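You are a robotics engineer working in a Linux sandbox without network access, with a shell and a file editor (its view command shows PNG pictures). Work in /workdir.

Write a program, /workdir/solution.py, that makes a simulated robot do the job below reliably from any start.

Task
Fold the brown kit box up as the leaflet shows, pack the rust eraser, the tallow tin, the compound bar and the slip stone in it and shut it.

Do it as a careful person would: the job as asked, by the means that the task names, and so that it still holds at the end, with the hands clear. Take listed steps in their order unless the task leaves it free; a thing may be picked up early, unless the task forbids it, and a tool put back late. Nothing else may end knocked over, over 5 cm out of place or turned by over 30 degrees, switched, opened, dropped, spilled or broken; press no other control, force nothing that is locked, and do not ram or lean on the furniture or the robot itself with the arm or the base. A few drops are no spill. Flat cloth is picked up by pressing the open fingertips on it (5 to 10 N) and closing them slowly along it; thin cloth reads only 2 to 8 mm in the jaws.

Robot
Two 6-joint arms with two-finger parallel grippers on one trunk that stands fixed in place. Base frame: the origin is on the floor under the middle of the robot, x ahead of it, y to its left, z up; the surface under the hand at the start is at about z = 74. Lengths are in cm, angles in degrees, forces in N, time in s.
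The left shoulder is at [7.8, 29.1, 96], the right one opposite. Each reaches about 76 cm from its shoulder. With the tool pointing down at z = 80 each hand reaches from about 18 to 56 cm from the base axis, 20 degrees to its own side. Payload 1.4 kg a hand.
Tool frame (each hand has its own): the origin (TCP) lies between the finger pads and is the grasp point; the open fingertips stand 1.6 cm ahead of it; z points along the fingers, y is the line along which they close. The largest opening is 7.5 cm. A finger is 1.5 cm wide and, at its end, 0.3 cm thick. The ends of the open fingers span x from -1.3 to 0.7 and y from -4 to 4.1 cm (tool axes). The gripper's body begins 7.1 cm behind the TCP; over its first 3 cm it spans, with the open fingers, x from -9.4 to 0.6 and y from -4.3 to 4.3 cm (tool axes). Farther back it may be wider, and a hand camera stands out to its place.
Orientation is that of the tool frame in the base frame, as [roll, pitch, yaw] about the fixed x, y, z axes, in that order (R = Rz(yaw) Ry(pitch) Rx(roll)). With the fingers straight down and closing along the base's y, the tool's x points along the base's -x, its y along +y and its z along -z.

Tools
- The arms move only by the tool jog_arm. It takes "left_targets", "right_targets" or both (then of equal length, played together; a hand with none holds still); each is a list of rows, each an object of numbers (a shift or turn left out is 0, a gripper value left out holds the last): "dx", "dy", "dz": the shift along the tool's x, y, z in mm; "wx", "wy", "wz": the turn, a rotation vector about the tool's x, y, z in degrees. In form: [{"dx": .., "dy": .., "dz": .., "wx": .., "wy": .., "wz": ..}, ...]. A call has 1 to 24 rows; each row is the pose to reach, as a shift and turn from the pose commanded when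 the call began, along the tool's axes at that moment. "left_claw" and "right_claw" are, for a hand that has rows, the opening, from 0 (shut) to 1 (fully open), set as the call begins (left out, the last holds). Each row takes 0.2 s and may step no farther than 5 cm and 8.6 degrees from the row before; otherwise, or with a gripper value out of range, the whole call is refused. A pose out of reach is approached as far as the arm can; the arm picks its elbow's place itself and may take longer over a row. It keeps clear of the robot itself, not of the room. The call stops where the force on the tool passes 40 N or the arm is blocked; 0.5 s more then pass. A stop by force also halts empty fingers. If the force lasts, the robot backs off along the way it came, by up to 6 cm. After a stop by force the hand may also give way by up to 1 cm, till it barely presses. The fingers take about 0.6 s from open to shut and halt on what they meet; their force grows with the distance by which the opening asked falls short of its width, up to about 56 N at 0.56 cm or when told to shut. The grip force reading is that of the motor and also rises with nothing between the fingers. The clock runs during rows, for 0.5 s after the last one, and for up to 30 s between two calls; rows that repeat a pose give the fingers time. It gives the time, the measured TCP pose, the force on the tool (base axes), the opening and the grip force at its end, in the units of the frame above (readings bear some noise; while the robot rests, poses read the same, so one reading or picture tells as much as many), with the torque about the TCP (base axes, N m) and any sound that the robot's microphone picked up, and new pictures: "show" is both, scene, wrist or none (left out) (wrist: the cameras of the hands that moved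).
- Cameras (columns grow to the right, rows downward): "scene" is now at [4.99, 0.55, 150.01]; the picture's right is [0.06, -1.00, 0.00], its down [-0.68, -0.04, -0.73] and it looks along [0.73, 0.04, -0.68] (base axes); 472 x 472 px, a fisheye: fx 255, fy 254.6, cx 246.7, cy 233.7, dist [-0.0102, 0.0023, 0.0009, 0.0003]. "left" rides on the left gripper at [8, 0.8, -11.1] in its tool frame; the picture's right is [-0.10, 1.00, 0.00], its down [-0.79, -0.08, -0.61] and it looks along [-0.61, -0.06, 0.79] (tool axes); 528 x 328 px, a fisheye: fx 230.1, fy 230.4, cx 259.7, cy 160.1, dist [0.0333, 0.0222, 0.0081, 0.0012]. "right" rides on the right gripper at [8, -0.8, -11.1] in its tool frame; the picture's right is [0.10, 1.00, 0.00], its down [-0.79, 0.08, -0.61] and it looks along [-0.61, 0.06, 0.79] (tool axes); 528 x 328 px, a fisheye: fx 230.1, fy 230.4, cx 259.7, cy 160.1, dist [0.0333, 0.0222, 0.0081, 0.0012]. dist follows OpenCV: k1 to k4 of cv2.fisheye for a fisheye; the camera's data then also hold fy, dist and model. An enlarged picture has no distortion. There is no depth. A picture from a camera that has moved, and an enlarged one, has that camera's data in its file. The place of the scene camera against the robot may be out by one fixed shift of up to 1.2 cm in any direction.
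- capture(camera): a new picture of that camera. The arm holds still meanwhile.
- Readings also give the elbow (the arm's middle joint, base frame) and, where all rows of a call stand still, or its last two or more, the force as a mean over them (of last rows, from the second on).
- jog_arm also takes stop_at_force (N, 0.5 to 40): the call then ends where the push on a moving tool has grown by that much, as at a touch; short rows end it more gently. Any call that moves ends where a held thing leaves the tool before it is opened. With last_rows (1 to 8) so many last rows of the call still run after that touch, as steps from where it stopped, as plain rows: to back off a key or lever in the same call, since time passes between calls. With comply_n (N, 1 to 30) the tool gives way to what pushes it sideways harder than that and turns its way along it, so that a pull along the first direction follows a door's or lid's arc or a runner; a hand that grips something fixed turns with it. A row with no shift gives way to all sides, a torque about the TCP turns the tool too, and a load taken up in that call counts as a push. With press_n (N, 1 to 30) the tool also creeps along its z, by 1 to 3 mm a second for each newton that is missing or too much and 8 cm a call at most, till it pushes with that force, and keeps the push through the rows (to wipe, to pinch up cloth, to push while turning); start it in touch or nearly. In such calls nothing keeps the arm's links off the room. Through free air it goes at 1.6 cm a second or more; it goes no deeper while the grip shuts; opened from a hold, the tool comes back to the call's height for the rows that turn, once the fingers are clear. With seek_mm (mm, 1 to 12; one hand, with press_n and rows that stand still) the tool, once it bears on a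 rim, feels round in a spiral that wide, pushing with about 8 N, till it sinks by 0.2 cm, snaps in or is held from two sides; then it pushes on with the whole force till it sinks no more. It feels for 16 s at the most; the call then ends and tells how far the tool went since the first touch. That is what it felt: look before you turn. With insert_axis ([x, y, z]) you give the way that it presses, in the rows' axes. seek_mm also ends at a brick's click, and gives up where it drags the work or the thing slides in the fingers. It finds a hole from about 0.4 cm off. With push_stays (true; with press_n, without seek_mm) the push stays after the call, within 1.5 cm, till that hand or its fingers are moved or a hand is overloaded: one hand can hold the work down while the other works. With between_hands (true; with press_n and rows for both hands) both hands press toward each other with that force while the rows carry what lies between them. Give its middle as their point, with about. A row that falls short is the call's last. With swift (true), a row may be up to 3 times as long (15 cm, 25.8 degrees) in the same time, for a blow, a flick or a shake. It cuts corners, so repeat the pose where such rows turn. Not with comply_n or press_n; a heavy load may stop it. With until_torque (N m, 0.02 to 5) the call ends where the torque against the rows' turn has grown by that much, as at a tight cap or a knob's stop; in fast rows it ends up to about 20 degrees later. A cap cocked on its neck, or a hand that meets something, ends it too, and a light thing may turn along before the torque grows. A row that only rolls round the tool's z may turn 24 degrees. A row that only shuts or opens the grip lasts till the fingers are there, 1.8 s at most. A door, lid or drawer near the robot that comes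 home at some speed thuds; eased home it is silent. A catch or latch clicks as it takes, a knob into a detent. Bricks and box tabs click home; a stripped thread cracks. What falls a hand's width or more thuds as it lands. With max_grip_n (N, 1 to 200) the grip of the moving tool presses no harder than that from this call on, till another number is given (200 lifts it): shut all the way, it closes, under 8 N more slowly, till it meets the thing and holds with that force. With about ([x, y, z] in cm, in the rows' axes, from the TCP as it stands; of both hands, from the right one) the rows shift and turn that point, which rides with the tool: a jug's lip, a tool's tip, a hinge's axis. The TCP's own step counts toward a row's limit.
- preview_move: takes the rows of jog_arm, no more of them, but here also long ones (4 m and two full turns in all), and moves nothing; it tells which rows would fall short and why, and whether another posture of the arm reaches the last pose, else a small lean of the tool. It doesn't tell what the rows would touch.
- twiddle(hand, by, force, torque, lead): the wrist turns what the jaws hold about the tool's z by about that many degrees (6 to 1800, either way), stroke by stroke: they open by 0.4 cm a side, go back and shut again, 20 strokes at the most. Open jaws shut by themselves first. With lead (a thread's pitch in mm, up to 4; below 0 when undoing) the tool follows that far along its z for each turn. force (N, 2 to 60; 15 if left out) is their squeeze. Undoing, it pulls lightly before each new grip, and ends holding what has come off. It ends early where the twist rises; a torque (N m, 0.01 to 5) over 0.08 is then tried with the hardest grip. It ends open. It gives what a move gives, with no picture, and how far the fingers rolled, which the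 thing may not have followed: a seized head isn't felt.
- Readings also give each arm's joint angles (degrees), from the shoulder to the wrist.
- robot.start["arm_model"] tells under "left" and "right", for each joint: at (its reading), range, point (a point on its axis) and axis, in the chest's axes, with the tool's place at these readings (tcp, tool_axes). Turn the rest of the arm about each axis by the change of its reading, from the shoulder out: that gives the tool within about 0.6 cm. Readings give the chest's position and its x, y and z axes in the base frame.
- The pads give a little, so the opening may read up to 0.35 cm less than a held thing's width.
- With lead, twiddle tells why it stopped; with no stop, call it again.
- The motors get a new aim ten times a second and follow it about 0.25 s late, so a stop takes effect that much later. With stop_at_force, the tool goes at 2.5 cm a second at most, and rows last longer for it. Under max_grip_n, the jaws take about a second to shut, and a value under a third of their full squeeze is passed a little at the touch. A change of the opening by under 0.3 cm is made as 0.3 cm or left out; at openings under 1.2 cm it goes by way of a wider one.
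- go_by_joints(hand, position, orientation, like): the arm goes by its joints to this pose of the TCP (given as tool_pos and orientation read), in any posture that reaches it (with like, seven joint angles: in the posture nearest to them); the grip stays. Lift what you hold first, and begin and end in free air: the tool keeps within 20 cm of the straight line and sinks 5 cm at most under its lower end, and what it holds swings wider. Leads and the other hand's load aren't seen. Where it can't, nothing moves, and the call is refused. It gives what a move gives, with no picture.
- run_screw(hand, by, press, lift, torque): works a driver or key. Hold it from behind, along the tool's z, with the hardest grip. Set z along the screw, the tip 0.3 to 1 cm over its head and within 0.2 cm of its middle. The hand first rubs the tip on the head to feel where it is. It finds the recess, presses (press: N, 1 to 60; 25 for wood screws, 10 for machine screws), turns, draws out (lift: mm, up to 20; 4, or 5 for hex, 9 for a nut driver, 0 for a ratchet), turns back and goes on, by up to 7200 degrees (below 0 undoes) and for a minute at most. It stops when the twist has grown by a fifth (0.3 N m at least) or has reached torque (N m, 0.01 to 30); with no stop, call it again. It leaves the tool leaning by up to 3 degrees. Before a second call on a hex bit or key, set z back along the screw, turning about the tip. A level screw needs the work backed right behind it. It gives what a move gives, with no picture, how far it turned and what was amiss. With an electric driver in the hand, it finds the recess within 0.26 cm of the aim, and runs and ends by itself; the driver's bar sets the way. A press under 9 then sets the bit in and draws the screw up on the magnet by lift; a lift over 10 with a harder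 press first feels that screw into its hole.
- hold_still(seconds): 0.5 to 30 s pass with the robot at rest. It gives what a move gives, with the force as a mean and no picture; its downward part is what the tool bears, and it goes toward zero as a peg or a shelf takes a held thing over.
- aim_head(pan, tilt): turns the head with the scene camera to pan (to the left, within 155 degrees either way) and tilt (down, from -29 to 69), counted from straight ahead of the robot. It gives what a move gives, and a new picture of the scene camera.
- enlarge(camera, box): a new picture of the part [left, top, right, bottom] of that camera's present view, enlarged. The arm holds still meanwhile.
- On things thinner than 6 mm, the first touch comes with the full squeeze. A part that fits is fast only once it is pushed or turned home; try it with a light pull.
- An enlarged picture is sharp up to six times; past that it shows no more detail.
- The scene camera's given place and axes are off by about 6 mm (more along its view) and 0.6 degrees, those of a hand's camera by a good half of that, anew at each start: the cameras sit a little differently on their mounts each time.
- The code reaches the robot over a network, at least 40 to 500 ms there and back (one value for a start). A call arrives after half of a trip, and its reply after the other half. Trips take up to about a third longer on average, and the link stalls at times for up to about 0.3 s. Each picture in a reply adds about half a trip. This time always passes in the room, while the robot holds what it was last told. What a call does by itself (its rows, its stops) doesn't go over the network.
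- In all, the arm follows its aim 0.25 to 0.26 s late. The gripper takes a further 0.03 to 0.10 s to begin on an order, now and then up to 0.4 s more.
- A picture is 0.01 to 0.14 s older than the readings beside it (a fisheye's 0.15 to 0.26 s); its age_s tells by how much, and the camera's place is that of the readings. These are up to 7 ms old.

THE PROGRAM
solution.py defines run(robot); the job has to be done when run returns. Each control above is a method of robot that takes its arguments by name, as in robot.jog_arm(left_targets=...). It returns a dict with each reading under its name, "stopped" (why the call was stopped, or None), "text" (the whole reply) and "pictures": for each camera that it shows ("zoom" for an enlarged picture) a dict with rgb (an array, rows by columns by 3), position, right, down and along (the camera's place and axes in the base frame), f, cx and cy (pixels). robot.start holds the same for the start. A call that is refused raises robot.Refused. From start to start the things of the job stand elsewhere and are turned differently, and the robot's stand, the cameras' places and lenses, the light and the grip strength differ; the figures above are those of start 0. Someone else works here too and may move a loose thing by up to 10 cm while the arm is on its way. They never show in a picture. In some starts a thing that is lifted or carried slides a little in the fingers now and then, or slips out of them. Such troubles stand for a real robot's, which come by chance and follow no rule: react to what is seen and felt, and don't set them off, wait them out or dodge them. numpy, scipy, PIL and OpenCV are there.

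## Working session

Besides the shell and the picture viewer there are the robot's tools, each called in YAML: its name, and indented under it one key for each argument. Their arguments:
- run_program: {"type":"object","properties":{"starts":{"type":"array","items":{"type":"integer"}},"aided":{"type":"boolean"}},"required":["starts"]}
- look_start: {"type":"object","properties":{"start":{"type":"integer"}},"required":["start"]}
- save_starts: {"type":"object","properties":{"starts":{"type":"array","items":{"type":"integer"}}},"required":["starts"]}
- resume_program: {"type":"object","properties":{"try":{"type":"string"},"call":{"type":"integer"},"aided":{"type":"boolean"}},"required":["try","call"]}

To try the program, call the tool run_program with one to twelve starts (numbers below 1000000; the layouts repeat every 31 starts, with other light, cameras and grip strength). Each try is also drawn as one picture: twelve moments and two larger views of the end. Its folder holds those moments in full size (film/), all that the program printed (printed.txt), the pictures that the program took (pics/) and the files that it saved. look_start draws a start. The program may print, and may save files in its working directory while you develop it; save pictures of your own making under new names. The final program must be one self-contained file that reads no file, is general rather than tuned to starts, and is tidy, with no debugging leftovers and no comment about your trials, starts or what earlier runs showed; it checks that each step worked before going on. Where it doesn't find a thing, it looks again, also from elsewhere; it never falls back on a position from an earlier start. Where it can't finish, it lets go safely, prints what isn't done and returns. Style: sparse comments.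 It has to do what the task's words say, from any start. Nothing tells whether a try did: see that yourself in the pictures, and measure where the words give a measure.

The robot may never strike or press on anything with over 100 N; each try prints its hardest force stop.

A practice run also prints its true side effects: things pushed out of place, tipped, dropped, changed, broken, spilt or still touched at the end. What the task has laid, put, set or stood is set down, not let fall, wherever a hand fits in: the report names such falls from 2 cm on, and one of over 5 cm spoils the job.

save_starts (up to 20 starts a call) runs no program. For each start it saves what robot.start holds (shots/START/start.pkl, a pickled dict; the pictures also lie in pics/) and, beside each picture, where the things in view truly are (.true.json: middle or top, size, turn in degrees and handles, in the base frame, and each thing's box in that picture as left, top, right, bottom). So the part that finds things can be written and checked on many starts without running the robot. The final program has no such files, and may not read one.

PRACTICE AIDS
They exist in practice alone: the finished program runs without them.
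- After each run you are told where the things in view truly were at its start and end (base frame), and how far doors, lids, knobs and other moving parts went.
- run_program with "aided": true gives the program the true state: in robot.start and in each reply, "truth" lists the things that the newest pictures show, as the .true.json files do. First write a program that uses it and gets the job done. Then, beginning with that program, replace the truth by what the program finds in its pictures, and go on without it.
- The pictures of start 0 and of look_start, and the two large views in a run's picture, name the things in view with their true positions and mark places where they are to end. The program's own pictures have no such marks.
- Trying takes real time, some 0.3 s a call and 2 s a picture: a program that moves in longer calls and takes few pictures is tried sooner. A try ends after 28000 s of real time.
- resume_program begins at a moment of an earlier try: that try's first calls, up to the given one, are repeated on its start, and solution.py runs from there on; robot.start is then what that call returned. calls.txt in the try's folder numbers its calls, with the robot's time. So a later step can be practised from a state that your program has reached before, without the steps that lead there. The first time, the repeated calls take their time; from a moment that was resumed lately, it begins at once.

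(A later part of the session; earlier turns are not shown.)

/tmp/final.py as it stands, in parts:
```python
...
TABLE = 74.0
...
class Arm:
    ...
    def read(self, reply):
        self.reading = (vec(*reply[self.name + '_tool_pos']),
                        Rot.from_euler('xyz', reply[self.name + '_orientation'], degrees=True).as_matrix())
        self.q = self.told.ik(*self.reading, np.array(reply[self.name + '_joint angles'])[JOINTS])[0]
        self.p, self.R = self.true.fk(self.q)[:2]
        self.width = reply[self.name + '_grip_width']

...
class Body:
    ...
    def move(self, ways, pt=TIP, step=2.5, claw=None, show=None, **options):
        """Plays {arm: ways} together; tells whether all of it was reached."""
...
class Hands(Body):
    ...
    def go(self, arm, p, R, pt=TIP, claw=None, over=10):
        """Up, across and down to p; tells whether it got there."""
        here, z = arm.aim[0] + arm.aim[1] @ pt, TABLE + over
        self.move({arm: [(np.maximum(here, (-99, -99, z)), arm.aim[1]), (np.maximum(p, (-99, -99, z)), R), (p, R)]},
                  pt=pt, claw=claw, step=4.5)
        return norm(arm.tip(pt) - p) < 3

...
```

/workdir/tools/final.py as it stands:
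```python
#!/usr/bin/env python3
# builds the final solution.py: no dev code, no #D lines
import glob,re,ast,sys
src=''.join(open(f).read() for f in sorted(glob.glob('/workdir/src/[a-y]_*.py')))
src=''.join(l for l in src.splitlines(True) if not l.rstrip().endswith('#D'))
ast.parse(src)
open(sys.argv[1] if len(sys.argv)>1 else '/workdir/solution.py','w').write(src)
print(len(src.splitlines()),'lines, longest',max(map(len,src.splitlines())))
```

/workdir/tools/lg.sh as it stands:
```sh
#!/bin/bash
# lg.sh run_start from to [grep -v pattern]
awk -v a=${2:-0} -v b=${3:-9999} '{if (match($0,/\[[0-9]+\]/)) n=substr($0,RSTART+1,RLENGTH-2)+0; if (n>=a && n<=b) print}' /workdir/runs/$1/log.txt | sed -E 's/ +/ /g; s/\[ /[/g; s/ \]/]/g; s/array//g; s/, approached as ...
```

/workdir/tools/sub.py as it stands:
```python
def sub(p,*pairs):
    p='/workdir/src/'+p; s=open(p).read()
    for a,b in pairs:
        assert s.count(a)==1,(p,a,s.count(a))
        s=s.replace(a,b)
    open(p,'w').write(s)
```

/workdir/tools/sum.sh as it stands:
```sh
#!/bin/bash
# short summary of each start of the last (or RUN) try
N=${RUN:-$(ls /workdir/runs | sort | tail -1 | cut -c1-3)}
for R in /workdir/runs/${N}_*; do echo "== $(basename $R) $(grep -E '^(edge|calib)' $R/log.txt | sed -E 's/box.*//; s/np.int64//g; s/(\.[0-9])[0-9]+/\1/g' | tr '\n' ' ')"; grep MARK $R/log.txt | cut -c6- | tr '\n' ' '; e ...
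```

run_program:
  starts: [718,737,749,768,726,741]
  aided: true

```text
start 718: the program ran to its end; ended at 1202 s after 592 calls; force stops 1, the hardest at 40 N; side effects: none; picture: runs/095_start718/film.png
truly, at the start (base frame, cm): brown kit box middle [52.1, 3.3, 74.1], turned 23.0 degrees; rust eraser middle [73.7, 44.6, 75.0], turned 52.0 degrees; brown kit box inside top [52.0, 3.5, 74.3], turned 23.0 degrees; tallow tin middle [54.4, -45.9, 75.0], turned 108.0 degrees; compound bar middle [44.1, 33.0, 75.3], turned 144.0 degrees; slip stone middle [68.3, -43.2, 74.9], turned 129.0 degrees; brown kit box left back ear middle [36.3, 8.8, 74.1], turned to 0.0 degrees (shut 90.0, open 0.0); brown kit box left lid wing middle [32.8, 19.8, 74.1], turned to 0.0 degrees (shut 90.0, open 0.0); brown kit box left side middle [40.7, -1.5, 74.1], turned to 0.0 degrees (shut 90.0, open 0.0); brown kit box lid middle [43.3, 23.9, 74.1], turned to -0.0 degrees (shut 90.0, open 0.0); brown kit box back wall middle [47.6, 13.9, 74.1], turned to 0.0 degrees (shut 90.0, open 0.0); brown kit box lid flap middle [39.2, 33.5, 74.1], turned to 0.0 degrees (shut 90.0, open 0.0); brown kit box left front ear middle [45.1, -11.9, 74.1], turned to 0.0 degrees (shut 90.0, open 0.0); brown kit box right lid wing middle [53.6, 28.7, 74.1], turned to 0.0 degrees (shut 90.0, open 0.0); brown kit box right back ear middle [59.1, 18.6, 74.1], turned to 0.0 degrees (shut 90.0, open 0.0)
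truly, at the end (base frame, cm): brown kit box middle [43.6, -6.7, 74.1], turned -5.0 degrees; brown kit box wall top middle [42.8, -15.0, 79.7], turned to 81.5 degrees (shut 90.0, open 0.0); brown kit box front wall middle [42.8, -15.3, 76.9], turned to 89.5 degrees (shut 90.0, open 0.0); brown kit box inner wall middle [42.9, -14.6, 77.0], turned to 97.7 degrees (shut 90.0, open 0.0); brown kit box lid flap middle [42.9, -14.1, 76.7], turned to 85.7 degrees (shut 90.0, open 0.0); brown kit box left side middle [34.0, -5.7, 76.9], turned to 89.7 degrees (shut 90.0, open 0.0); brown kit box left lid wing middle [34.6, -5.4, 77.2], turned to 91.3 degrees (shut 90.0, open 0.0); brown kit box lid middle [43.7, -6.0, 79.3], turned to 94.2 degrees (shut 90.0, open 0.0); brown kit box left back ear middle [37.7, 2.3, 76.9], turned to 90.2 degrees (shut 90.0, open 0.0); brown kit box right lid wing middle [52.6, -7.1, 77.2], turned to 96.6 degrees (shut 90.0, open 0.0); brown kit box right side middle [53.3, -7.6, 76.9], turned to 89.7 degrees (shut 90.0, open 0.0); brown kit box back wall middle [44.5, 2.1, 76.9], turned to 88.1 degrees (shut 90.0, open 0.0); post cap middle [46.5, 70.0, 74.8], turned -90.0 degrees
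truly, parts that move: brown kit box left back ear turns from 90 (shut) to 0 (open) degrees: 0 at the start, -35.4 to 171 on the way, 90.2 at the end; brown kit box left lid wing turns from 90 (shut) to 0 (open) degrees: 0 at the start, -4.7 to 161.1 on the way, 91.3 at the end; brown kit box left side turns from 90 (shut) to 0 (open) degrees: 0 at the start, -2.3 to 148.6 on the way, 89.7 at the end; brown kit box lid turns from 90 (shut) to 0 (open) degrees: -0 at the start, -0.9 to 94.2 on the way, 94.2 at the end; brown kit box back wall turns from 90 (shut) to 0 (open) degrees: 0 at the start, -7 to 90.5 on the way, 88.1 at the end; brown kit box lid flap turns from 90 (shut) to 0 (open) degrees: 0 at the start, 0 to 117.2 on the way, 85.7 at the end; brown kit box left front ear turns from 90 (shut) to 0 (open) degrees: 0 at the start, -35.4 to 167.9 on the way, 89.6 at the end; brown kit box right lid wing turns from 90 (shut) to 0 (open) degrees: 0 at the start, 0 to 171.3 on the way, 96.6 at the end

start 737: the program ran to its end; ended at 1155 s after 603 calls; force stops 0; side effects: none; picture: runs/095_start737/film.png
truly, at the start (base frame, cm): brown kit box middle [54.5, -6.9, 74.1], turned 35.0 degrees; rust eraser middle [56.6, 38.8, 75.0], turned 177.0 degrees; brown kit box inside top [54.4, -6.8, 74.3], turned 35.0 degrees; tallow tin middle [43.2, -37.4, 75.0], turned 18.0 degrees; compound bar middle [49.8, 49.7, 75.0], turned 130.0 degrees; slip stone middle [53.9, -31.9, 74.9], turned -163.0 degrees; brown kit box left back ear middle [37.9, -4.7, 74.1], turned to 0.0 degrees (shut 90.0, open 0.0); brown kit box left side middle [44.3, -14.0, 74.1], turned to 0.0 degrees (shut 90.0, open 0.0); brown kit box left lid wing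 middle [32.3, 5.3, 74.1], turned to 0.0 degrees (shut 90.0, open 0.0); post cap middle [46.5, 75.0, 74.8], turned -90.0 degrees; brown kit box left front ear middle [50.8, -23.2, 74.1], turned to -0.0 degrees (shut 90.0, open 0.0); brown kit box back wall middle [48.0, 2.5, 74.1], turned to -0.0 degrees (shut 90.0, open 0.0); post cap middle [51.7, 75.0, 74.8], turned -90.0 degrees; brown kit box lid flap middle [35.9, 20.0, 74.1], turned to 0.0 degrees (shut 90.0, open 0.0); brown kit box lid middle [41.8, 11.5, 74.1], turned to -0.0 degrees (shut 90.0, open 0.0); post cap middle [56.9, 75.0, 74.8], turned -90.0 degrees
truly, at the end (base frame, cm): brown kit box middle [42.8, -6.3, 74.1], turned -5.0 degrees; brown kit box wall top middle [42.0, -14.6, 79.7], turned to 80.1 degrees (shut 90.0, open 0.0); brown kit box front wall middle [42.0, -14.9, 76.9], turned to 89.6 degrees (shut 90.0, open 0.0); brown kit box inner wall middle [42.0, -14.2, 77.1], turned to 99.0 degrees (shut 90.0, open 0.0); brown kit box lid flap middle [42.1, -13.7, 76.7], turned to 85.4 degrees (shut 90.0, open 0.0); brown kit box left side middle [33.2, -5.4, 76.9], turned to 89.7 degrees (shut 90.0, open 0.0); brown kit box left lid wing middle [33.9, -5.0, 77.2], turned to 97.2 degrees (shut 90.0, open 0.0); brown kit box lid middle [42.9, -5.6, 79.3], turned to 94.4 degrees (shut 90.0, open 0.0); brown kit box left back ear middle [36.9, 2.7, 76.9], turned to 89.9 degrees (shut 90.0, open 0.0); brown kit box back wall middle [43.6, 2.5, 76.9], turned to 87.9 degrees (shut 90.0, open 0.0); brown kit box right lid wing middle [51.7, -6.7, 77.2], turned to 98.0 degrees (shut 90.0, open 0.0); brown kit box right side middle [52.4, -7.2, 76.9], turned to 89.7 degrees (shut 90.0, open 0.0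)
truly, parts that move: brown kit box left back ear turns from 90 (shut) to 0 (open) degrees: 0 at the start, -27.9 to 166.8 on the way, 89.9 at the end; brown kit box left side turns from 90 (shut) to 0 (open) degrees: 0 at the start, -2.8 to 146.8 on the way, 89.7 at the end; brown kit box left lid wing turns from 90 (shut) to 0 (open) degrees: 0 at the start, -0.9 to 172 on the way, 97.2 at the end; brown kit box left front ear turns from 90 (shut) to 0 (open) degrees: -0 at the start, -27.9 to 166.6 on the way, 89.6 at the end; brown kit box back wall turns from 90 (shut) to 0 (open) degrees: -0 at the start, -3 to 90.5 on the way, 87.9 at the end; brown kit box lid flap turns from 90 (shut) to 0 (open) degrees: 0 at the start, 0 to 114.5 on the way, 85.4 at the end; brown kit box lid turns from 90 (shut) to 0 (open) degrees: -0 at the start, -0.7 to 94.4 on the way, 94.4 at the end; brown kit box right lid wing turns from 90 (shut) to 0 (open) degrees: 0 at the start, 0 to 172 on the way, 98 at the end

start 749: the program ran to its end; ended at 1342 s after 604 calls; force stops 0; side effects: none; picture: runs/095_start749/film.png
truly, at the start (base frame, cm): brown kit box middle [52.1, 3.3, 74.1], turned 23.0 degrees; rust eraser middle [73.7, 44.6, 75.0], turned 52.0 degrees; brown kit box inside top [52.0, 3.5, 74.3], turned 23.0 degrees; tallow tin middle [54.4, -45.9, 75.0], turned 108.0 degrees; compound bar middle [44.1, 33.0, 75.3], turned 144.0 degrees; slip stone middle [68.3, -43.2, 74.9], turned 129.0 degrees; brown kit box lid flap middle [39.2, 33.5, 74.1], turned to 0.0 degrees (shut 90.0, open 0.0); post cap middle [46.5, 70.0, 74.8], turned -90.0 degrees; post cap middle [51.7, 70.0, 74.8], turned -90.0 degrees; brown kit box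 lid middle [43.3, 23.9, 74.1], turned to -0.0 degrees (shut 90.0, open 0.0); brown kit box right lid wing middle [53.6, 28.7, 74.1], turned to 0.0 degrees (shut 90.0, open 0.0); brown kit box left lid wing middle [32.8, 19.8, 74.1], turned to 0.0 degrees (shut 90.0, open 0.0); walnut rail middle [45.0, 82.0, 74.6], turned -90.0 degrees; walnut rail middle [49.7, 82.0, 74.6], turned -90.0 degrees; boxwood rail middle [54.4, 82.0, 74.6], turned -90.0 degrees; light puck middle [68.5, 70.0, 75.4], turned -90.0 degrees
truly, at the end (base frame, cm): brown kit box middle [44.6, -6.9, 74.1], turned -1.0 degrees; brown kit box wall top middle [44.4, -15.2, 79.7], turned to 80.5 degrees (shut 90.0, open 0.0); brown kit box front wall middle [44.4, -15.6, 76.9], turned to 89.6 degrees (shut 90.0, open 0.0); brown kit box inner wall middle [44.4, -14.9, 77.1], turned to 98.6 degrees (shut 90.0, open 0.0); brown kit box lid flap middle [44.5, -14.4, 76.7], turned to 85.4 degrees (shut 90.0, open 0.0); brown kit box left side middle [35.0, -6.7, 76.9], turned to 89.7 degrees (shut 90.0, open 0.0); brown kit box left lid wing middle [35.8, -6.2, 77.2], turned to 98.6 degrees (shut 90.0, open 0.0); brown kit box lid middle [44.7, -6.2, 79.3], turned to 94.4 degrees (shut 90.0, open 0.0); brown kit box left back ear middle [38.1, 1.6, 76.9], turned to 89.5 degrees (shut 90.0, open 0.0); brown kit box back wall middle [44.8, 1.9, 76.9], turned to 87.9 degrees (shut 90.0, open 0.0); brown kit box right lid wing middle [53.5, -6.7, 77.2], turned to 99.1 degrees (shut 90.0, open 0.0); brown kit box right side middle [54.3, -7.1, 76.9], turned to 89.7 degrees (shut 90.0, open 0.0)
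truly, parts that move: brown kit box lid flap turns from 90 (shut) to 0 (open) degrees: 0 at the start, 0 to 112.4 on the way, 85.4 at the end; brown kit box lid turns from 90 (shut) to 0 (open) degrees: -0 at the start, -1 to 94.5 on the way, 94.4 at the end; brown kit box right lid wing turns from 90 (shut) to 0 (open) degrees: 0 at the start, 0 to 172 on the way, 99.1 at the end; brown kit box left lid wing turns from 90 (shut) to 0 (open) degrees: 0 at the start, -3.7 to 171.6 on the way, 98.6 at the end; brown kit box left back ear turns from 90 (shut) to 0 (open) degrees: 0 at the start, -52.5 to 167.8 on the way, 89.5 at the end; brown kit box back wall turns from 90 (shut) to 0 (open) degrees: 0 at the start, -4.7 to 90.5 on the way, 87.9 at the end; brown kit box left front ear turns from 90 (shut) to 0 (open) degrees: 0 at the start, -52.6 to 167.5 on the way, 89.6 at the end; brown kit box right back ear turns from 90 (shut) to 0 (open) degrees: 0 at the start, -29.6 to 164.9 on the way, 89.4 at the end

start 768: the program ran to its end; ended at 1179 s after 619 calls; force stops 0; side effects: none; picture: runs/095_start768/film.png
truly, at the start (base frame, cm): brown kit box middle [54.5, -6.9, 74.1], turned 35.0 degrees; rust eraser middle [56.6, 38.8, 75.0], turned 177.0 degrees; brown kit box inside top [54.4, -6.8, 74.3], turned 35.0 degrees; tallow tin middle [43.2, -37.4, 75.0], turned 18.0 degrees; compound bar middle [49.8, 49.7, 75.0], turned 130.0 degrees; slip stone middle [53.9, -31.9, 74.9], turned -163.0 degrees; brown kit box left back ear middle [37.9, -4.7, 74.1], turned to 0.0 degrees (shut 90.0, open 0.0); brown kit box left side middle [44.3, -14.0, 74.1], turned to 0.0 degrees (shut 90.0, open 0.0); brown kit box left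 lid wing middle [32.3, 5.3, 74.1], turned to 0.0 degrees (shut 90.0, open 0.0); brown kit box back wall middle [48.0, 2.5, 74.1], turned to -0.0 degrees (shut 90.0, open 0.0); brown kit box left front ear middle [50.8, -23.2, 74.1], turned to -0.0 degrees (shut 90.0, open 0.0); post cap middle [46.5, 75.0, 74.8], turned -90.0 degrees; brown kit box lid middle [41.8, 11.5, 74.1], turned to -0.0 degrees (shut 90.0, open 0.0); post cap middle [51.7, 75.0, 74.8], turned -90.0 degrees; brown kit box front wall middle [61.0, -16.3, 74.1], turned to -0.0 degrees (shut 90.0, open 0.0); brown kit box lid flap middle [35.9, 20.0, 74.1], turned to 0.0 degrees (shut 90.0, open 0.0)
truly, at the end (base frame, cm): brown kit box middle [44.7, -5.2, 74.1], turned -2.0 degrees; brown kit box wall top middle [44.4, -13.5, 79.7], turned to 80.6 degrees (shut 90.0, open 0.0); brown kit box front wall middle [44.4, -13.9, 76.9], turned to 89.6 degrees (shut 90.0, open 0.0); brown kit box inner wall middle [44.4, -13.2, 77.1], turned to 98.5 degrees (shut 90.0, open 0.0); brown kit box lid flap middle [44.5, -12.7, 76.7], turned to 85.4 degrees (shut 90.0, open 0.0); brown kit box left side middle [35.0, -4.9, 76.9], turned to 89.7 degrees (shut 90.0, open 0.0); brown kit box left lid wing middle [35.8, -4.5, 77.2], turned to 96.8 degrees (shut 90.0, open 0.0); brown kit box lid middle [44.7, -4.5, 79.3], turned to 94.5 degrees (shut 90.0, open 0.0); brown kit box left back ear middle [38.3, 3.4, 76.9], turned to 89.5 degrees (shut 90.0, open 0.0); brown kit box back wall middle [45.0, 3.6, 76.9], turned to 87.9 degrees (shut 90.0, open 0.0); brown kit box right lid wing middle [53.7, -5.1, 77.2], turned to 95.1 degrees (shut 90.0, open 0.0); brown kit box right side middle [54.4, -5.5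, 76.9], turned to 89.7 degrees (shut 90.0, open 0.0)
truly, parts that move: brown kit box left back ear turns from 90 (shut) to 0 (open) degrees: 0 at the start, -29.7 to 165.7 on the way, 89.5 at the end; brown kit box left side turns from 90 (shut) to 0 (open) degrees: 0 at the start, -2.2 to 147.3 on the way, 89.7 at the end; brown kit box left lid wing turns from 90 (shut) to 0 (open) degrees: 0 at the start, -1.6 to 171.8 on the way, 96.8 at the end; brown kit box back wall turns from 90 (shut) to 0 (open) degrees: -0 at the start, -4.6 to 90.5 on the way, 87.9 at the end; brown kit box left front ear turns from 90 (shut) to 0 (open) degrees: -0 at the start, -29.8 to 166.6 on the way, 89.6 at the end; brown kit box lid turns from 90 (shut) to 0 (open) degrees: -0 at the start, -0.9 to 94.5 on the way, 94.5 at the end; brown kit box front wall turns from 90 (shut) to 0 (open) degrees: -0 at the start, -6.7 to 90.8 on the way, 89.6 at the end; brown kit box lid flap turns from 90 (shut) to 0 (open) degrees: 0 at the start, 0 to 113.9 on the way, 85.4 at the end

start 726: the program ran to its end; ended at 1191 s after 549 calls; force stops 0; side effects: none; picture: runs/095_start726/film.png
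truly, at the start (base frame, cm): brown kit box middle [50.7, -5.5, 74.1], turned 37.0 degrees; rust eraser middle [70.8, 36.3, 75.0], turned -75.0 degrees; brown kit box inside top [50.6, -5.4, 74.3], turned 37.0 degrees; tallow tin middle [41.0, -49.2, 75.0], turned 79.0 degrees; compound bar middle [45.0, 32.5, 75.0], turned -118.0 degrees; slip stone middle [56.4, -40.4, 74.9], turned 26.0 degrees; brown kit box lid middle [37.3, 12.3, 74.1], turned to -0.0 degrees (shut 90.0, open 0.0); brown kit box left lid wing middle [28.0, 5.8, 74.1], turned to 0.0 degrees (shut 90.0, open 0.0); brown kit box left side middle [40.8, -13.0, 74.1], turned to 0.0 degrees (shut 90.0, open 0.0); brown kit box lid flap middle [31.0, 20.7, 74.1], turned to 0.0 degrees (shut 90.0, open 0.0); brown kit box left front ear middle [47.6, -22.0, 74.1], turned to -0.0 degrees (shut 90.0, open 0.0); brown kit box back wall middle [43.9, 3.6, 74.1], turned to -0.0 degrees (shut 90.0, open 0.0); brown kit box left back ear middle [34.1, -4.0, 74.1], turned to 0.0 degrees (shut 90.0, open 0.0); brown kit box right lid wing middle [46.2, 19.4, 74.1], turned to 0.0 degrees (shut 90.0, open 0.0); brown kit box front wall middle [57.6, -14.6, 74.1], turned to -0.0 degrees (shut 90.0, open 0.0); brown kit box right back ear middle [53.9, 11.0, 74.1], turned to 0.0 degrees (shut 90.0, open 0.0)
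truly, at the end (base frame, cm): brown kit box middle [41.9, -6.7, 74.1], turned -4.0 degrees; brown kit box wall top middle [41.3, -15.0, 79.7], turned to 81.1 degrees (shut 90.0, open 0.0); brown kit box front wall middle [41.3, -15.3, 76.9], turned to 89.6 degrees (shut 90.0, open 0.0); brown kit box inner wall middle [41.4, -14.6, 77.0], turned to 98.1 degrees (shut 90.0, open 0.0); brown kit box lid flap middle [41.4, -14.2, 76.7], turned to 85.6 degrees (shut 90.0, open 0.0); brown kit box left side middle [32.3, -6.0, 76.9], turned to 89.7 degrees (shut 90.0, open 0.0); brown kit box left lid wing middle [33.0, -5.7, 77.2], turned to 97.0 degrees (shut 90.0, open 0.0); brown kit box lid middle [42.0, -6.0, 79.3], turned to 94.3 degrees (shut 90.0, open 0.0); post cap middle [46.7, 65.0, 74.8], turned -90.0 degrees; brown kit box left back ear middle [35.8, 2.1, 76.9], turned to 90.1 degrees (shut 90.0, open 0.0); brown kit box back wall middle [42.5, 2.1, 76.9], turned to 88.1 degrees (shut 90.0, open 0.0); brown kit box right lid wing middle [50.8, -6.9, 77.2], turned to 99.3 degrees (shut 90.0, open 0.0); brown kit box right side middle [51.5, -7.3, 76.9], turned to 89.6 degrees (shut 90.0, open 0.0); post cap middle [51.9, 65.0, 74.8], turned -90.0 degrees
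truly, parts that move: brown kit box lid turns from 90 (shut) to 0 (open) degrees: -0 at the start, -0.5 to 94.3 on the way, 94.3 at the end; brown kit box left lid wing turns from 90 (shut) to 0 (open) degrees: 0 at the start, 0 to 168.2 on the way, 97 at the end; brown kit box left side turns from 90 (shut) to 0 (open) degrees: 0 at the start, -1.5 to 146.7 on the way, 89.7 at the end; brown kit box lid flap turns from 90 (shut) to 0 (open) degrees: 0 at the start, 0 to 121.4 on the way, 85.6 at the end; brown kit box left front ear turns from 90 (shut) to 0 (open) degrees: -0 at the start, -27.9 to 166.1 on the way, 89.6 at the end; brown kit box back wall turns from 90 (shut) to 0 (open) degrees: -0 at the start, -2.3 to 90.5 on the way, 88.1 at the end; brown kit box left back ear turns from 90 (shut) to 0 (open) degrees: 0 at the start, -27.9 to 168.6 on the way, 90.1 at the end; brown kit box right lid wing turns from 90 (shut) to 0 (open) degrees: 0 at the start, 0 to 172 on the way, 99.3 at the end

start 741: the program ran to its end; ended at 1253 s after 566 calls; force stops 0; side effects: none; picture: runs/095_start741/film.png
truly, at the start (base frame, cm): brown kit box middle [52.6, -15.2, 74.1], turned 24.0 degrees; rust eraser middle [41.6, 19.1, 75.3], turned 62.0 degrees; brown kit box inside top [52.5, -15.1, 74.3], turned 24.0 degrees; tallow tin middle [49.4, -44.9, 75.0], turned -136.0 degrees; compound bar middle [55.7, 22.3, 75.0], turned -145.0 degrees; slip stone middle [59.7, -44.0, 74.9], turned 101.0 degrees; brown kit box left lid wing middle [32.9, 0.7, 74.2], turned to 0.0 degrees (shut 90.0, open 0.0); brown kit box left side middle [41.3, -20.4, 74.1], turned to -0.0 degrees (shut 90.0, open 0.0); brown kit box lid flap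 middle [39.0, 14.6, 74.1], turned to -0.0 degrees (shut 90.0, open 0.0); brown kit box lid middle [43.3, 5.1, 74.2], turned to 0.0 degrees (shut 90.0, open 0.0); brown kit box left back ear middle [36.6, -10.1, 74.1], turned to 0.0 degrees (shut 90.0, open 0.0); brown kit box left front ear middle [46.0, -30.6, 74.1], turned to -0.0 degrees (shut 90.0, open 0.0); brown kit box back wall middle [47.9, -4.8, 74.1], turned to 0.0 degrees (shut 90.0, open 0.0); brown kit box right lid wing middle [53.5, 10.1, 74.2], turned to 0.0 degrees (shut 90.0, open 0.0); brown kit box front wall middle [57.3, -25.6, 74.1], turned to -0.0 degrees (shut 90.0, open 0.0); brown kit box wall top middle [58.6, -28.4, 74.1], turned to -0.0 degrees (shut 90.0, open 0.0)
truly, at the end (base frame, cm): brown kit box middle [41.8, -5.8, 74.1], turned -2.0 degrees; brown kit box wall top middle [41.4, -14.1, 79.7], turned to 80.8 degrees (shut 90.0, open 0.0); brown kit box front wall middle [41.4, -14.4, 76.9], turned to 89.6 degrees (shut 90.0, open 0.0); brown kit box inner wall middle [41.4, -13.7, 77.1], turned to 98.4 degrees (shut 90.0, open 0.0); brown kit box lid flap middle [41.4, -13.3, 76.7], turned to 85.6 degrees (shut 90.0, open 0.0); post cap middle [41.5, 60.0, 74.8], turned -90.0 degrees; post cap middle [46.7, 60.0, 74.8], turned -90.0 degrees; brown kit box left side middle [32.1, -5.4, 76.9], turned to 89.7 degrees (shut 90.0, open 0.0); brown kit box left lid wing middle [32.9, -5.0, 77.2], turned to 99.3 degrees (shut 90.0, open 0.0); brown kit box lid middle [41.8, -5.1, 79.3], turned to 94.3 degrees (shut 90.0, open 0.0); post cap middle [51.9, 60.0, 74.8], turned -90.0 degrees; brown kit box left back ear middle [35.4, 2.8, 76.9], turned to 89.9 degrees (shut 90.0,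 open 0.0); brown kit box back wall middle [42.1, 3.0, 76.9], turned to 87.9 degrees (shut 90.0, open 0.0); brown kit box right lid wing middle [50.6, -5.7, 77.2], turned to 99.2 degrees (shut 90.0, open 0.0); brown kit box right side middle [51.4, -6.2, 76.9], turned to 89.7 degrees (shut 90.0, open 0.0); post cap middle [57.1, 60.0, 74.8], turned -90.0 degrees
truly, parts that move: brown kit box left lid wing turns from 90 (shut) to 0 (open) degrees: 0 at the start, 0 to 172 on the way, 99.3 at the end; brown kit box left side turns from 90 (shut) to 0 (open) degrees: -0 at the start, -2.1 to 157.1 on the way, 89.7 at the end; brown kit box lid flap turns from 90 (shut) to 0 (open) degrees: -0 at the start, -0 to 121.4 on the way, 85.6 at the end; brown kit box lid turns from 90 (shut) to 0 (open) degrees: 0 at the start, -1 to 94.3 on the way, 94.3 at the end; brown kit box left back ear turns from 90 (shut) to 0 (open) degrees: 0 at the start, -65.9 to 169 on the way, 89.9 at the end; brown kit box left front ear turns from 90 (shut) to 0 (open) degrees: -0 at the start, -65.9 to 167.7 on the way, 89.6 at the end; brown kit box back wall turns from 90 (shut) to 0 (open) degrees: 0 at the start, -2.8 to 90.5 on the way, 87.9 at the end; brown kit box right lid wing turns from 90 (shut) to 0 (open) degrees: 0 at the start, 0 to 172 on the way, 99.2 at the end
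```

```bash
cd /workdir; tools/sum.sh 6; for r in runs/095_*; do echo $r; grep -E "lift: .*(wing-|side-)|look .*(wing-|side-)=" $r/log.txt | sed -E 's/ +/ /g' | cut -c1-100; done
```

```text
== 095_start718 edge 37.0 leaflet 76.5  calibration [(6), (6)] 
room 55 ready 84 far 129 sides 167 ears 281 prefront 306 front 357 creased 398 back 417 flap 489 raised 503 packed 562 
  [23] stopped in row 1 (left hand): the held thing left the tool; the commanded pose is now the 
  [60] stopped in row 2 (right hand): the arm was blocked (hand on something outside); the comman
  [216] stopped in row 15 (left hand): the force on the tool passed its limit at 40 N (the reading
  SOUND 349 click, click
The box is folded, packed and shut.
== 095_start726 edge 32.5 leaflet 79.5  calibration [(6), (7)] 
room 41 ready 78 far 121 sides 149 ears 253 prefront 273 front 314 creased 354 back 373 flap 447 raised 461 packed 519 
  [292] stopped in row 3 (right hand): the held thing left the tool; the commanded pose is now the
  [294] stopped in row 3 (right hand): the held thing left the tool; the commanded pose is now the
  [296] stopped in row 6 (right hand): the held thing left the tool; the commanded pose is now the
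  SOUND 306 click, click
The box is folded, packed and shut.
== 095_start737 edge 38.5 leaflet 78.5  calibration [(7), (6)] 
room 29 ready 72 far 117 sides 156 ears 277 prefront 298 front 339 creased 405 back 424 flap 498 raised 512 packed 573 
  [32] stopped in row 3 (right hand): the arm was blocked (hand on something outside); the comman
  [33] stopped in row 6 (right hand): the arm was blocked (hand on something outside); the comman
  [34] stopped in row 6 (right hand): the arm was blocked (hand on something outside); the comman
  [36] stopped in row 3 (right hand): the arm was blocked (hand on something outside); the comman
  [319] stopped in row 3 (right hand): the held thing left the tool; the commanded pose is now the
  SOUND 331 click, click
== 095_start741 edge 32.5 leaflet 75.0  calibration [(7), (7)] 
room 53 ready 86 far 130 sides 159 ears 264 prefront 288 front 331 creased 371 back 390 flap 464 raised 478 packed 536 
  [309] stopped in row 3 (right hand): the held thing left the tool; the commanded pose is now the
  [311] stopped in row 2 (right hand): the held thing left the tool; the commanded pose is now the
  SOUND 323 click, click
The box is folded, packed and shut.
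== 095_start749 edge 36.0 leaflet 76.0  calibration [(5), (6)] 
room 53 ready 86 far 129 sides 165 ears 286 prefront 312 front 357 creased 409 back 428 flap 501 raised 515 packed 574 
  [335] stopped in row 3 (right hand): the held thing left the tool; the commanded pose is now the
  SOUND 349 click, click
The box is folded, packed and shut.
== 095_start768 edge 36.5 leaflet 77.0  calibration [(6), (6)] 
room 29 ready 79 far 124 sides 159 ears 293 prefront 319 front 362 creased 426 back 445 flap 516 raised 530 packed 589 
  [33] stopped in row 2 (right hand): the arm was blocked (hand on something outside); the comman
  [34] stopped in row 6 (right hand): the arm was blocked (hand on something outside); the comman
  [36] stopped in row 3 (right hand): the arm was blocked (hand on something outside); the comman
  [338] stopped in row 3 (right hand): the held thing left the tool; the commanded pose is now the
  SOUND 354 click, click
The box is folded, packed and shut.
runs/095_start718
[92] lift: side- 6, side+ 35, back 11, wing+ 4 | 43.3 -6.2 1 tilt 35
[147] lift: side- 69, side+ 86, ear++ -12 | 44.5 -6.1 1 
[167] look (44.2 -6.3 1) q=0.93 side-=86: ear-- -18, side- 89, ear-+ -18 | 44.5 -6.1 1 
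[454] lift: wing- 71 | 43.8 -5.8 -6 tilt 26
[468] look (43.2 -7.0 -6) q=0.99 wing-=92: wing- 92 | 43.6 -6.7 -6 
runs/095_start726
[86] lift: side- 6, side+ 35, back 11, wing+ 4 | 43.4 -6.5 3 tilt 35
[129] lift: side- 49, side+ 88, ear++ -15 | 42.0 -6.7 5 
[149] look (41.7 -6.5 5) q=0.92 side-=87: ear-- -13, side- 87 | 42.0 -6.7 5 
[408] lift: wing- 70 | 42.1 -5.3 -5 tilt 27
[425] look (41.6 -6.3 -5) q=0.99 wing-=99: wing- 98, top 81 | 42.0 -6.3 -4 
runs/095_start737
[80] lift: side- 6, side+ 34, back 10, wing+ 4, lid 4 | 42.5 -7.2 3 tilt 34
[139] lift: side- 70, side+ 84, ear++ -4 | 44.2 -7.1 3 
[156] look (45.3 -6.2 4) q=0.93 side-=83: ear-- -13, side- 88, ear-+ -13 | 44.2 -7.1 3 
[459] lift: wing- 68 | 42.8 -5.8 -6 tilt 26
[477] look (43.4 -6.0 -5) q=0.99 wing-=98: wing- 98 | 42.7 -6.7 -6 
runs/095_start741
[94] lift: side- 6, side+ 35, back 11, wing+ 4 | 43.6 -6.1 5 tilt 35
[138] lift: side- 70, side+ 87, ear++ -11 | 42.1 -6.4 5 
[159] look (41.9 -6.6 5) q=0.85 side-=92: ear-- -36, side- 94 | 42.1 -6.4 6 
[425] lift: wing- 71 | 41.8 -4.9 -3 tilt 27
[442] look (41.5 -6.3 -4) q=0.99 wing-=101: wing- 100, back 29 | 41.7 -5.9 -3 
runs/095_start749
[94] lift: side- 6, side+ 35, back 11, wing+ 4 | 44.6 -6.6 3 tilt 35
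[145] lift: side- 70, side+ 88, ear++ -14 | 44.9 -6.8 3 
[165] look (43.5 -6.2 3) q=0.91 side-=89: ear-- -28, side- 91, ear-+ -28 | 44.9 -6.8 3 
[463] lift: wing- 46 | 44.5 -5.9 -2 tilt 27
[465] lift: wing- 73 | 44.5 -5.9 -2 tilt 27
[480] look (43.1 -6.3 -2) q=0.99 wing-=99: wing- 99 | 44.4 -7.0 -2 
runs/095_start768
[87] lift: side- 6, side+ 34, back 11, wing+ 4 | 43.8 -6.0 2 tilt 35
[140] lift: side- 61, side+ 86, ear++ -10 | 44.6 -6.1 3 
[159] look (43.7 -6.2 4) q=0.94 side-=85: ear-- -14, side- 88, ear-+ -14 | 44.6 -6.1 3 
[479] lift: wing- 68 | 44.5 -4.7 -2 tilt 26
[495] look (43.4 -6.0 -1) q=0.99 wing-=97: wing- 98 | 44.5 -5.8 -2 
```

```bash
cd /workdir; tools/lg.sh 095_start718 205 236; grep -n "^\(215\|216\|217\) " runs/095_start718/calls.txt | cut -c1-300; ls runs/095_start718/pics | awk -F_ '$1>225 && $1<262' | grep png | tr '\n' ' '; grep -l "passed its limit" runs/0[6-9]*/log.txt
```

```text
[209] look (44.0 -5.9 -0) q=0.92 : | 44.3 -5.8 0 
[215] look (42.9 -5.9 -0) q=0.90 : | 43.2 -5.8 0 
 [216] stopped in row 15 (left hand): the force on the tool passed its limit at 40 N (the reading
[218] clamp l at [10.4 3.4 1.6] off [0.1 0.2 -0.4] F [0.2 -0 -12.4] w 0.21
[219] ear r at [14.7 -10.4 2.9] off [0.2 -0.2 0.4] F [0.3 0.5 -1] w 0.0
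[220] ear: | 43.3 -5.7 -2 
[227] swept: ear+- 136 | 43.3 -5.6 -2 
[227] swept r at [6.5 -5.9 2.9] off [0.3 0.8 0.4] F [0.4 1.2 -0.5] w 5.7
[229] pinched: ear+- 164 | 43.2 -5.6 -3 
[229] pinched r at [8.9 -5.7 2.9] off [-0.1 -0.7 0.1] F [0.3 1.2 -1.4] w 1.17
[234] look (43.4 -6.0 -2) q=0.91 ear+-=91: ear+- 90 | 43.6 -5.8 -3 
215:215 416.9 s enlarge
216:216 421.3 s jog_arm
217:217 422.6 s jog_arm
226_right.png 232_zoom.png 247_zoom.png 253_zoom.png 259_scene.png runs/068_start5/log.txt
runs/069_start5/log.txt
runs/070_start13/log.txt
runs/070_start25/log.txt
runs/070_start3/log.txt
runs/071_start12/log.txt
runs/084_start5/log.txt
runs/090_start687/log.txt
runs/095_start718/log.txt
```

```bash
cd /workdir; grep -h -A2 "passed its limit" runs/0[6-9]*/log.txt | sed -E 's/ +/ /g' | cut -c1-170 | grep -v "^--" | head -40; grep -rh "passed its limit" runs/*/printed.txt runs/*/log.txt | awk 'length>150' | sort -u | cut -c1-400 | head -3
```

```text
 [24] stopped in row 4 (left hand): the force on the tool passed its limit at 40 N (the readings
[52] look (52.2 3.9 23) q=0.88 : | 52.1 3.3 23 
MARK ready 52
 [622] stopped in row 3 (left hand): the force on the tool passed its limit at 40 N (the readings
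 [623] stopped in row 5 (left hand): the force on the tool passed its limit at 40 N (the readings
[625] look (42.6 -5.9 -4) q=0.99 : | 42.7 -6.6 -5 
Stopped: the rust eraser is not found. Not done: packing, shutting the lid.
 [627] stopped in row 5 (left hand): the force on the tool passed its limit at 40 N (the readings
[627] down l at [3. 4.1 3.3] off [ 0. 0. -0.] F [-0. 0. -0.] w 2.94
[628] put: | 42.9 -6.7 -5 
 [285] stopped in row 7 (right hand): the force on the tool passed its limit at 40 N (the reading
[286] up: inner 2, top 2, front 33 | 43.0 -5.6 1 
[286] up r at [ 0.5 -17.2 4.4] off [ 0. 0. -0.] F [-0. 0. -0.] w 7.49
 [326] stopped in row 9 (right hand): the force on the tool passed its limit at 40 N (the reading
 [327] stopped in row 5 (right hand): the force on the tool passed its limit at 40 N (the reading
[328] up: | 42.8 -5.1 1 
[328] up r at [ 0.7 -19.2 4.2] off [0. 0. 0.] F [ 0. -0. 0.] w 7.49
 [368] stopped in row 9 (right hand): the force on the tool passed its limit at 40 N (the reading
[370] up: top 2, inner 2, front 90 | 42.7 -5.0 1 
[370] up r at [-0. -8. 8.9] off [-0. 0.7 0.1] F [-0.3 0.8 0.6] w 7.49
 [243] stopped in row 2 (left hand): the force on the tool passed its limit at 43 N (the readings
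[247] swept: ear-+ -24, ear++ 91 | 39.6 -6.4 0 
[247] swept l at [-7.6 2.9 4.1] off [-0.9 -2.8 1.6] F [-0. -1.8 -4.1] w 5.66
 [303] stopped in row 6 (right hand): the force on the tool passed its limit at 40 N (the reading
[304] up: inner 1, top 1, front 32 | 40.4 -6.1 2 
[304] up r at [ 0.6 -18.9 4.2] off [-0. -0. -0.] F [-0. -0. 0.] w 7.49
 [239] stopped in row 6 (left hand): the force on the tool passed its limit at 40 N (the readings
[240] up: inner 1, top 1, front 33 | 41.4 6.4 179 
[240] up l at [ 0.8 -18.9 4.4] off [-0. 0. 0.] F [-0. 0. -0.] w 7.51
 [285] stopped in row 5 (left hand): the force on the tool passed its limit at 40 N (the readings
[286] up: | 41.4 5.9 179 
[286] up l at [ 0.8 -19.8 4.6] off [-0. 0. -0.] F [-0. 0. -0.] w 7.49
 [336] stopped in row 7 (left hand): the force on the tool passed its limit at 40 N (the readings
[337] up: | 41.4 6.0 179 
[337] up l at [ 1.1 -17.8 4.6] off [-0. -0. 0.] F [-0. 0. -0.] w 7.51
 [426] stopped in row 2 (left hand): the force on the tool passed its limit at 40 N (the readings
[427] pinched: | 43.0 6.4 178 
[427] pinch l at [-0.1 -8.2 0.4] off [-0. 0. 0.] F [-0. -0. -0.] w 0.9
 [6] stopped in row 2 (left hand): the force on the tool passed its limit at 40 N (the readings
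 [7] stopped in row 2 (left hand): the force on the tool passed its limit at 40 N (the readings left hand out of reach, approached as far as the arm can: row 1 (row 1: th
  [27] stopped in row 8 (left hand): the force on the tool passed its limit at 40 N (the readings are from after the stop); the commanded pose is now the measured one ['stops so far: 1, the hardest at 40 N', 'stopped in row 8 (left hand): the force on the tool passed its limit at 40 N (the readings are from after the stop); the commanded pose is now the measured one']
  [7] stopped in row 2 (left hand): the force on the tool passed its limit at 40 N (the readings left hand out of reach, approached as far as the arm can: row 1 (row 1: the arm is stretched; short by 0.5 cm and 1.0 degrees)
```

```bash
cd /workdir; python3 - <<'E'
exec(open('tools/sub.py').read())
sub('e_hands.py',("""        here, z = arm.aim[0] + arm.aim[1] @ pt, TABLE + over
        self.move({arm: [(np.maximum(here, (-99, -99, z)), arm.aim[1]), (np.maximum(p, (-99, -99, z)), R), (p, R)]},
                  pt=pt, claw=claw, step=4.5)
""","""        lifted, above = (np.maximum(q, (-99, -99, TABLE + over)) for q in (arm.aim[0] + arm.aim[1] @ pt, p))
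        self.move({arm: [(lifted, arm.aim[1]), (above, R), (above, R), (p, R)]}, pt=pt, claw=claw, step=4.5)
"""))
E
python3 tools/final.py; python3 tools/unused.py; wc solution.py; grep -c "#D" solution.py
```

```text
1551 lines, longest 136
unused def run 1536
 1551 10586 78028 solution.py
0
```

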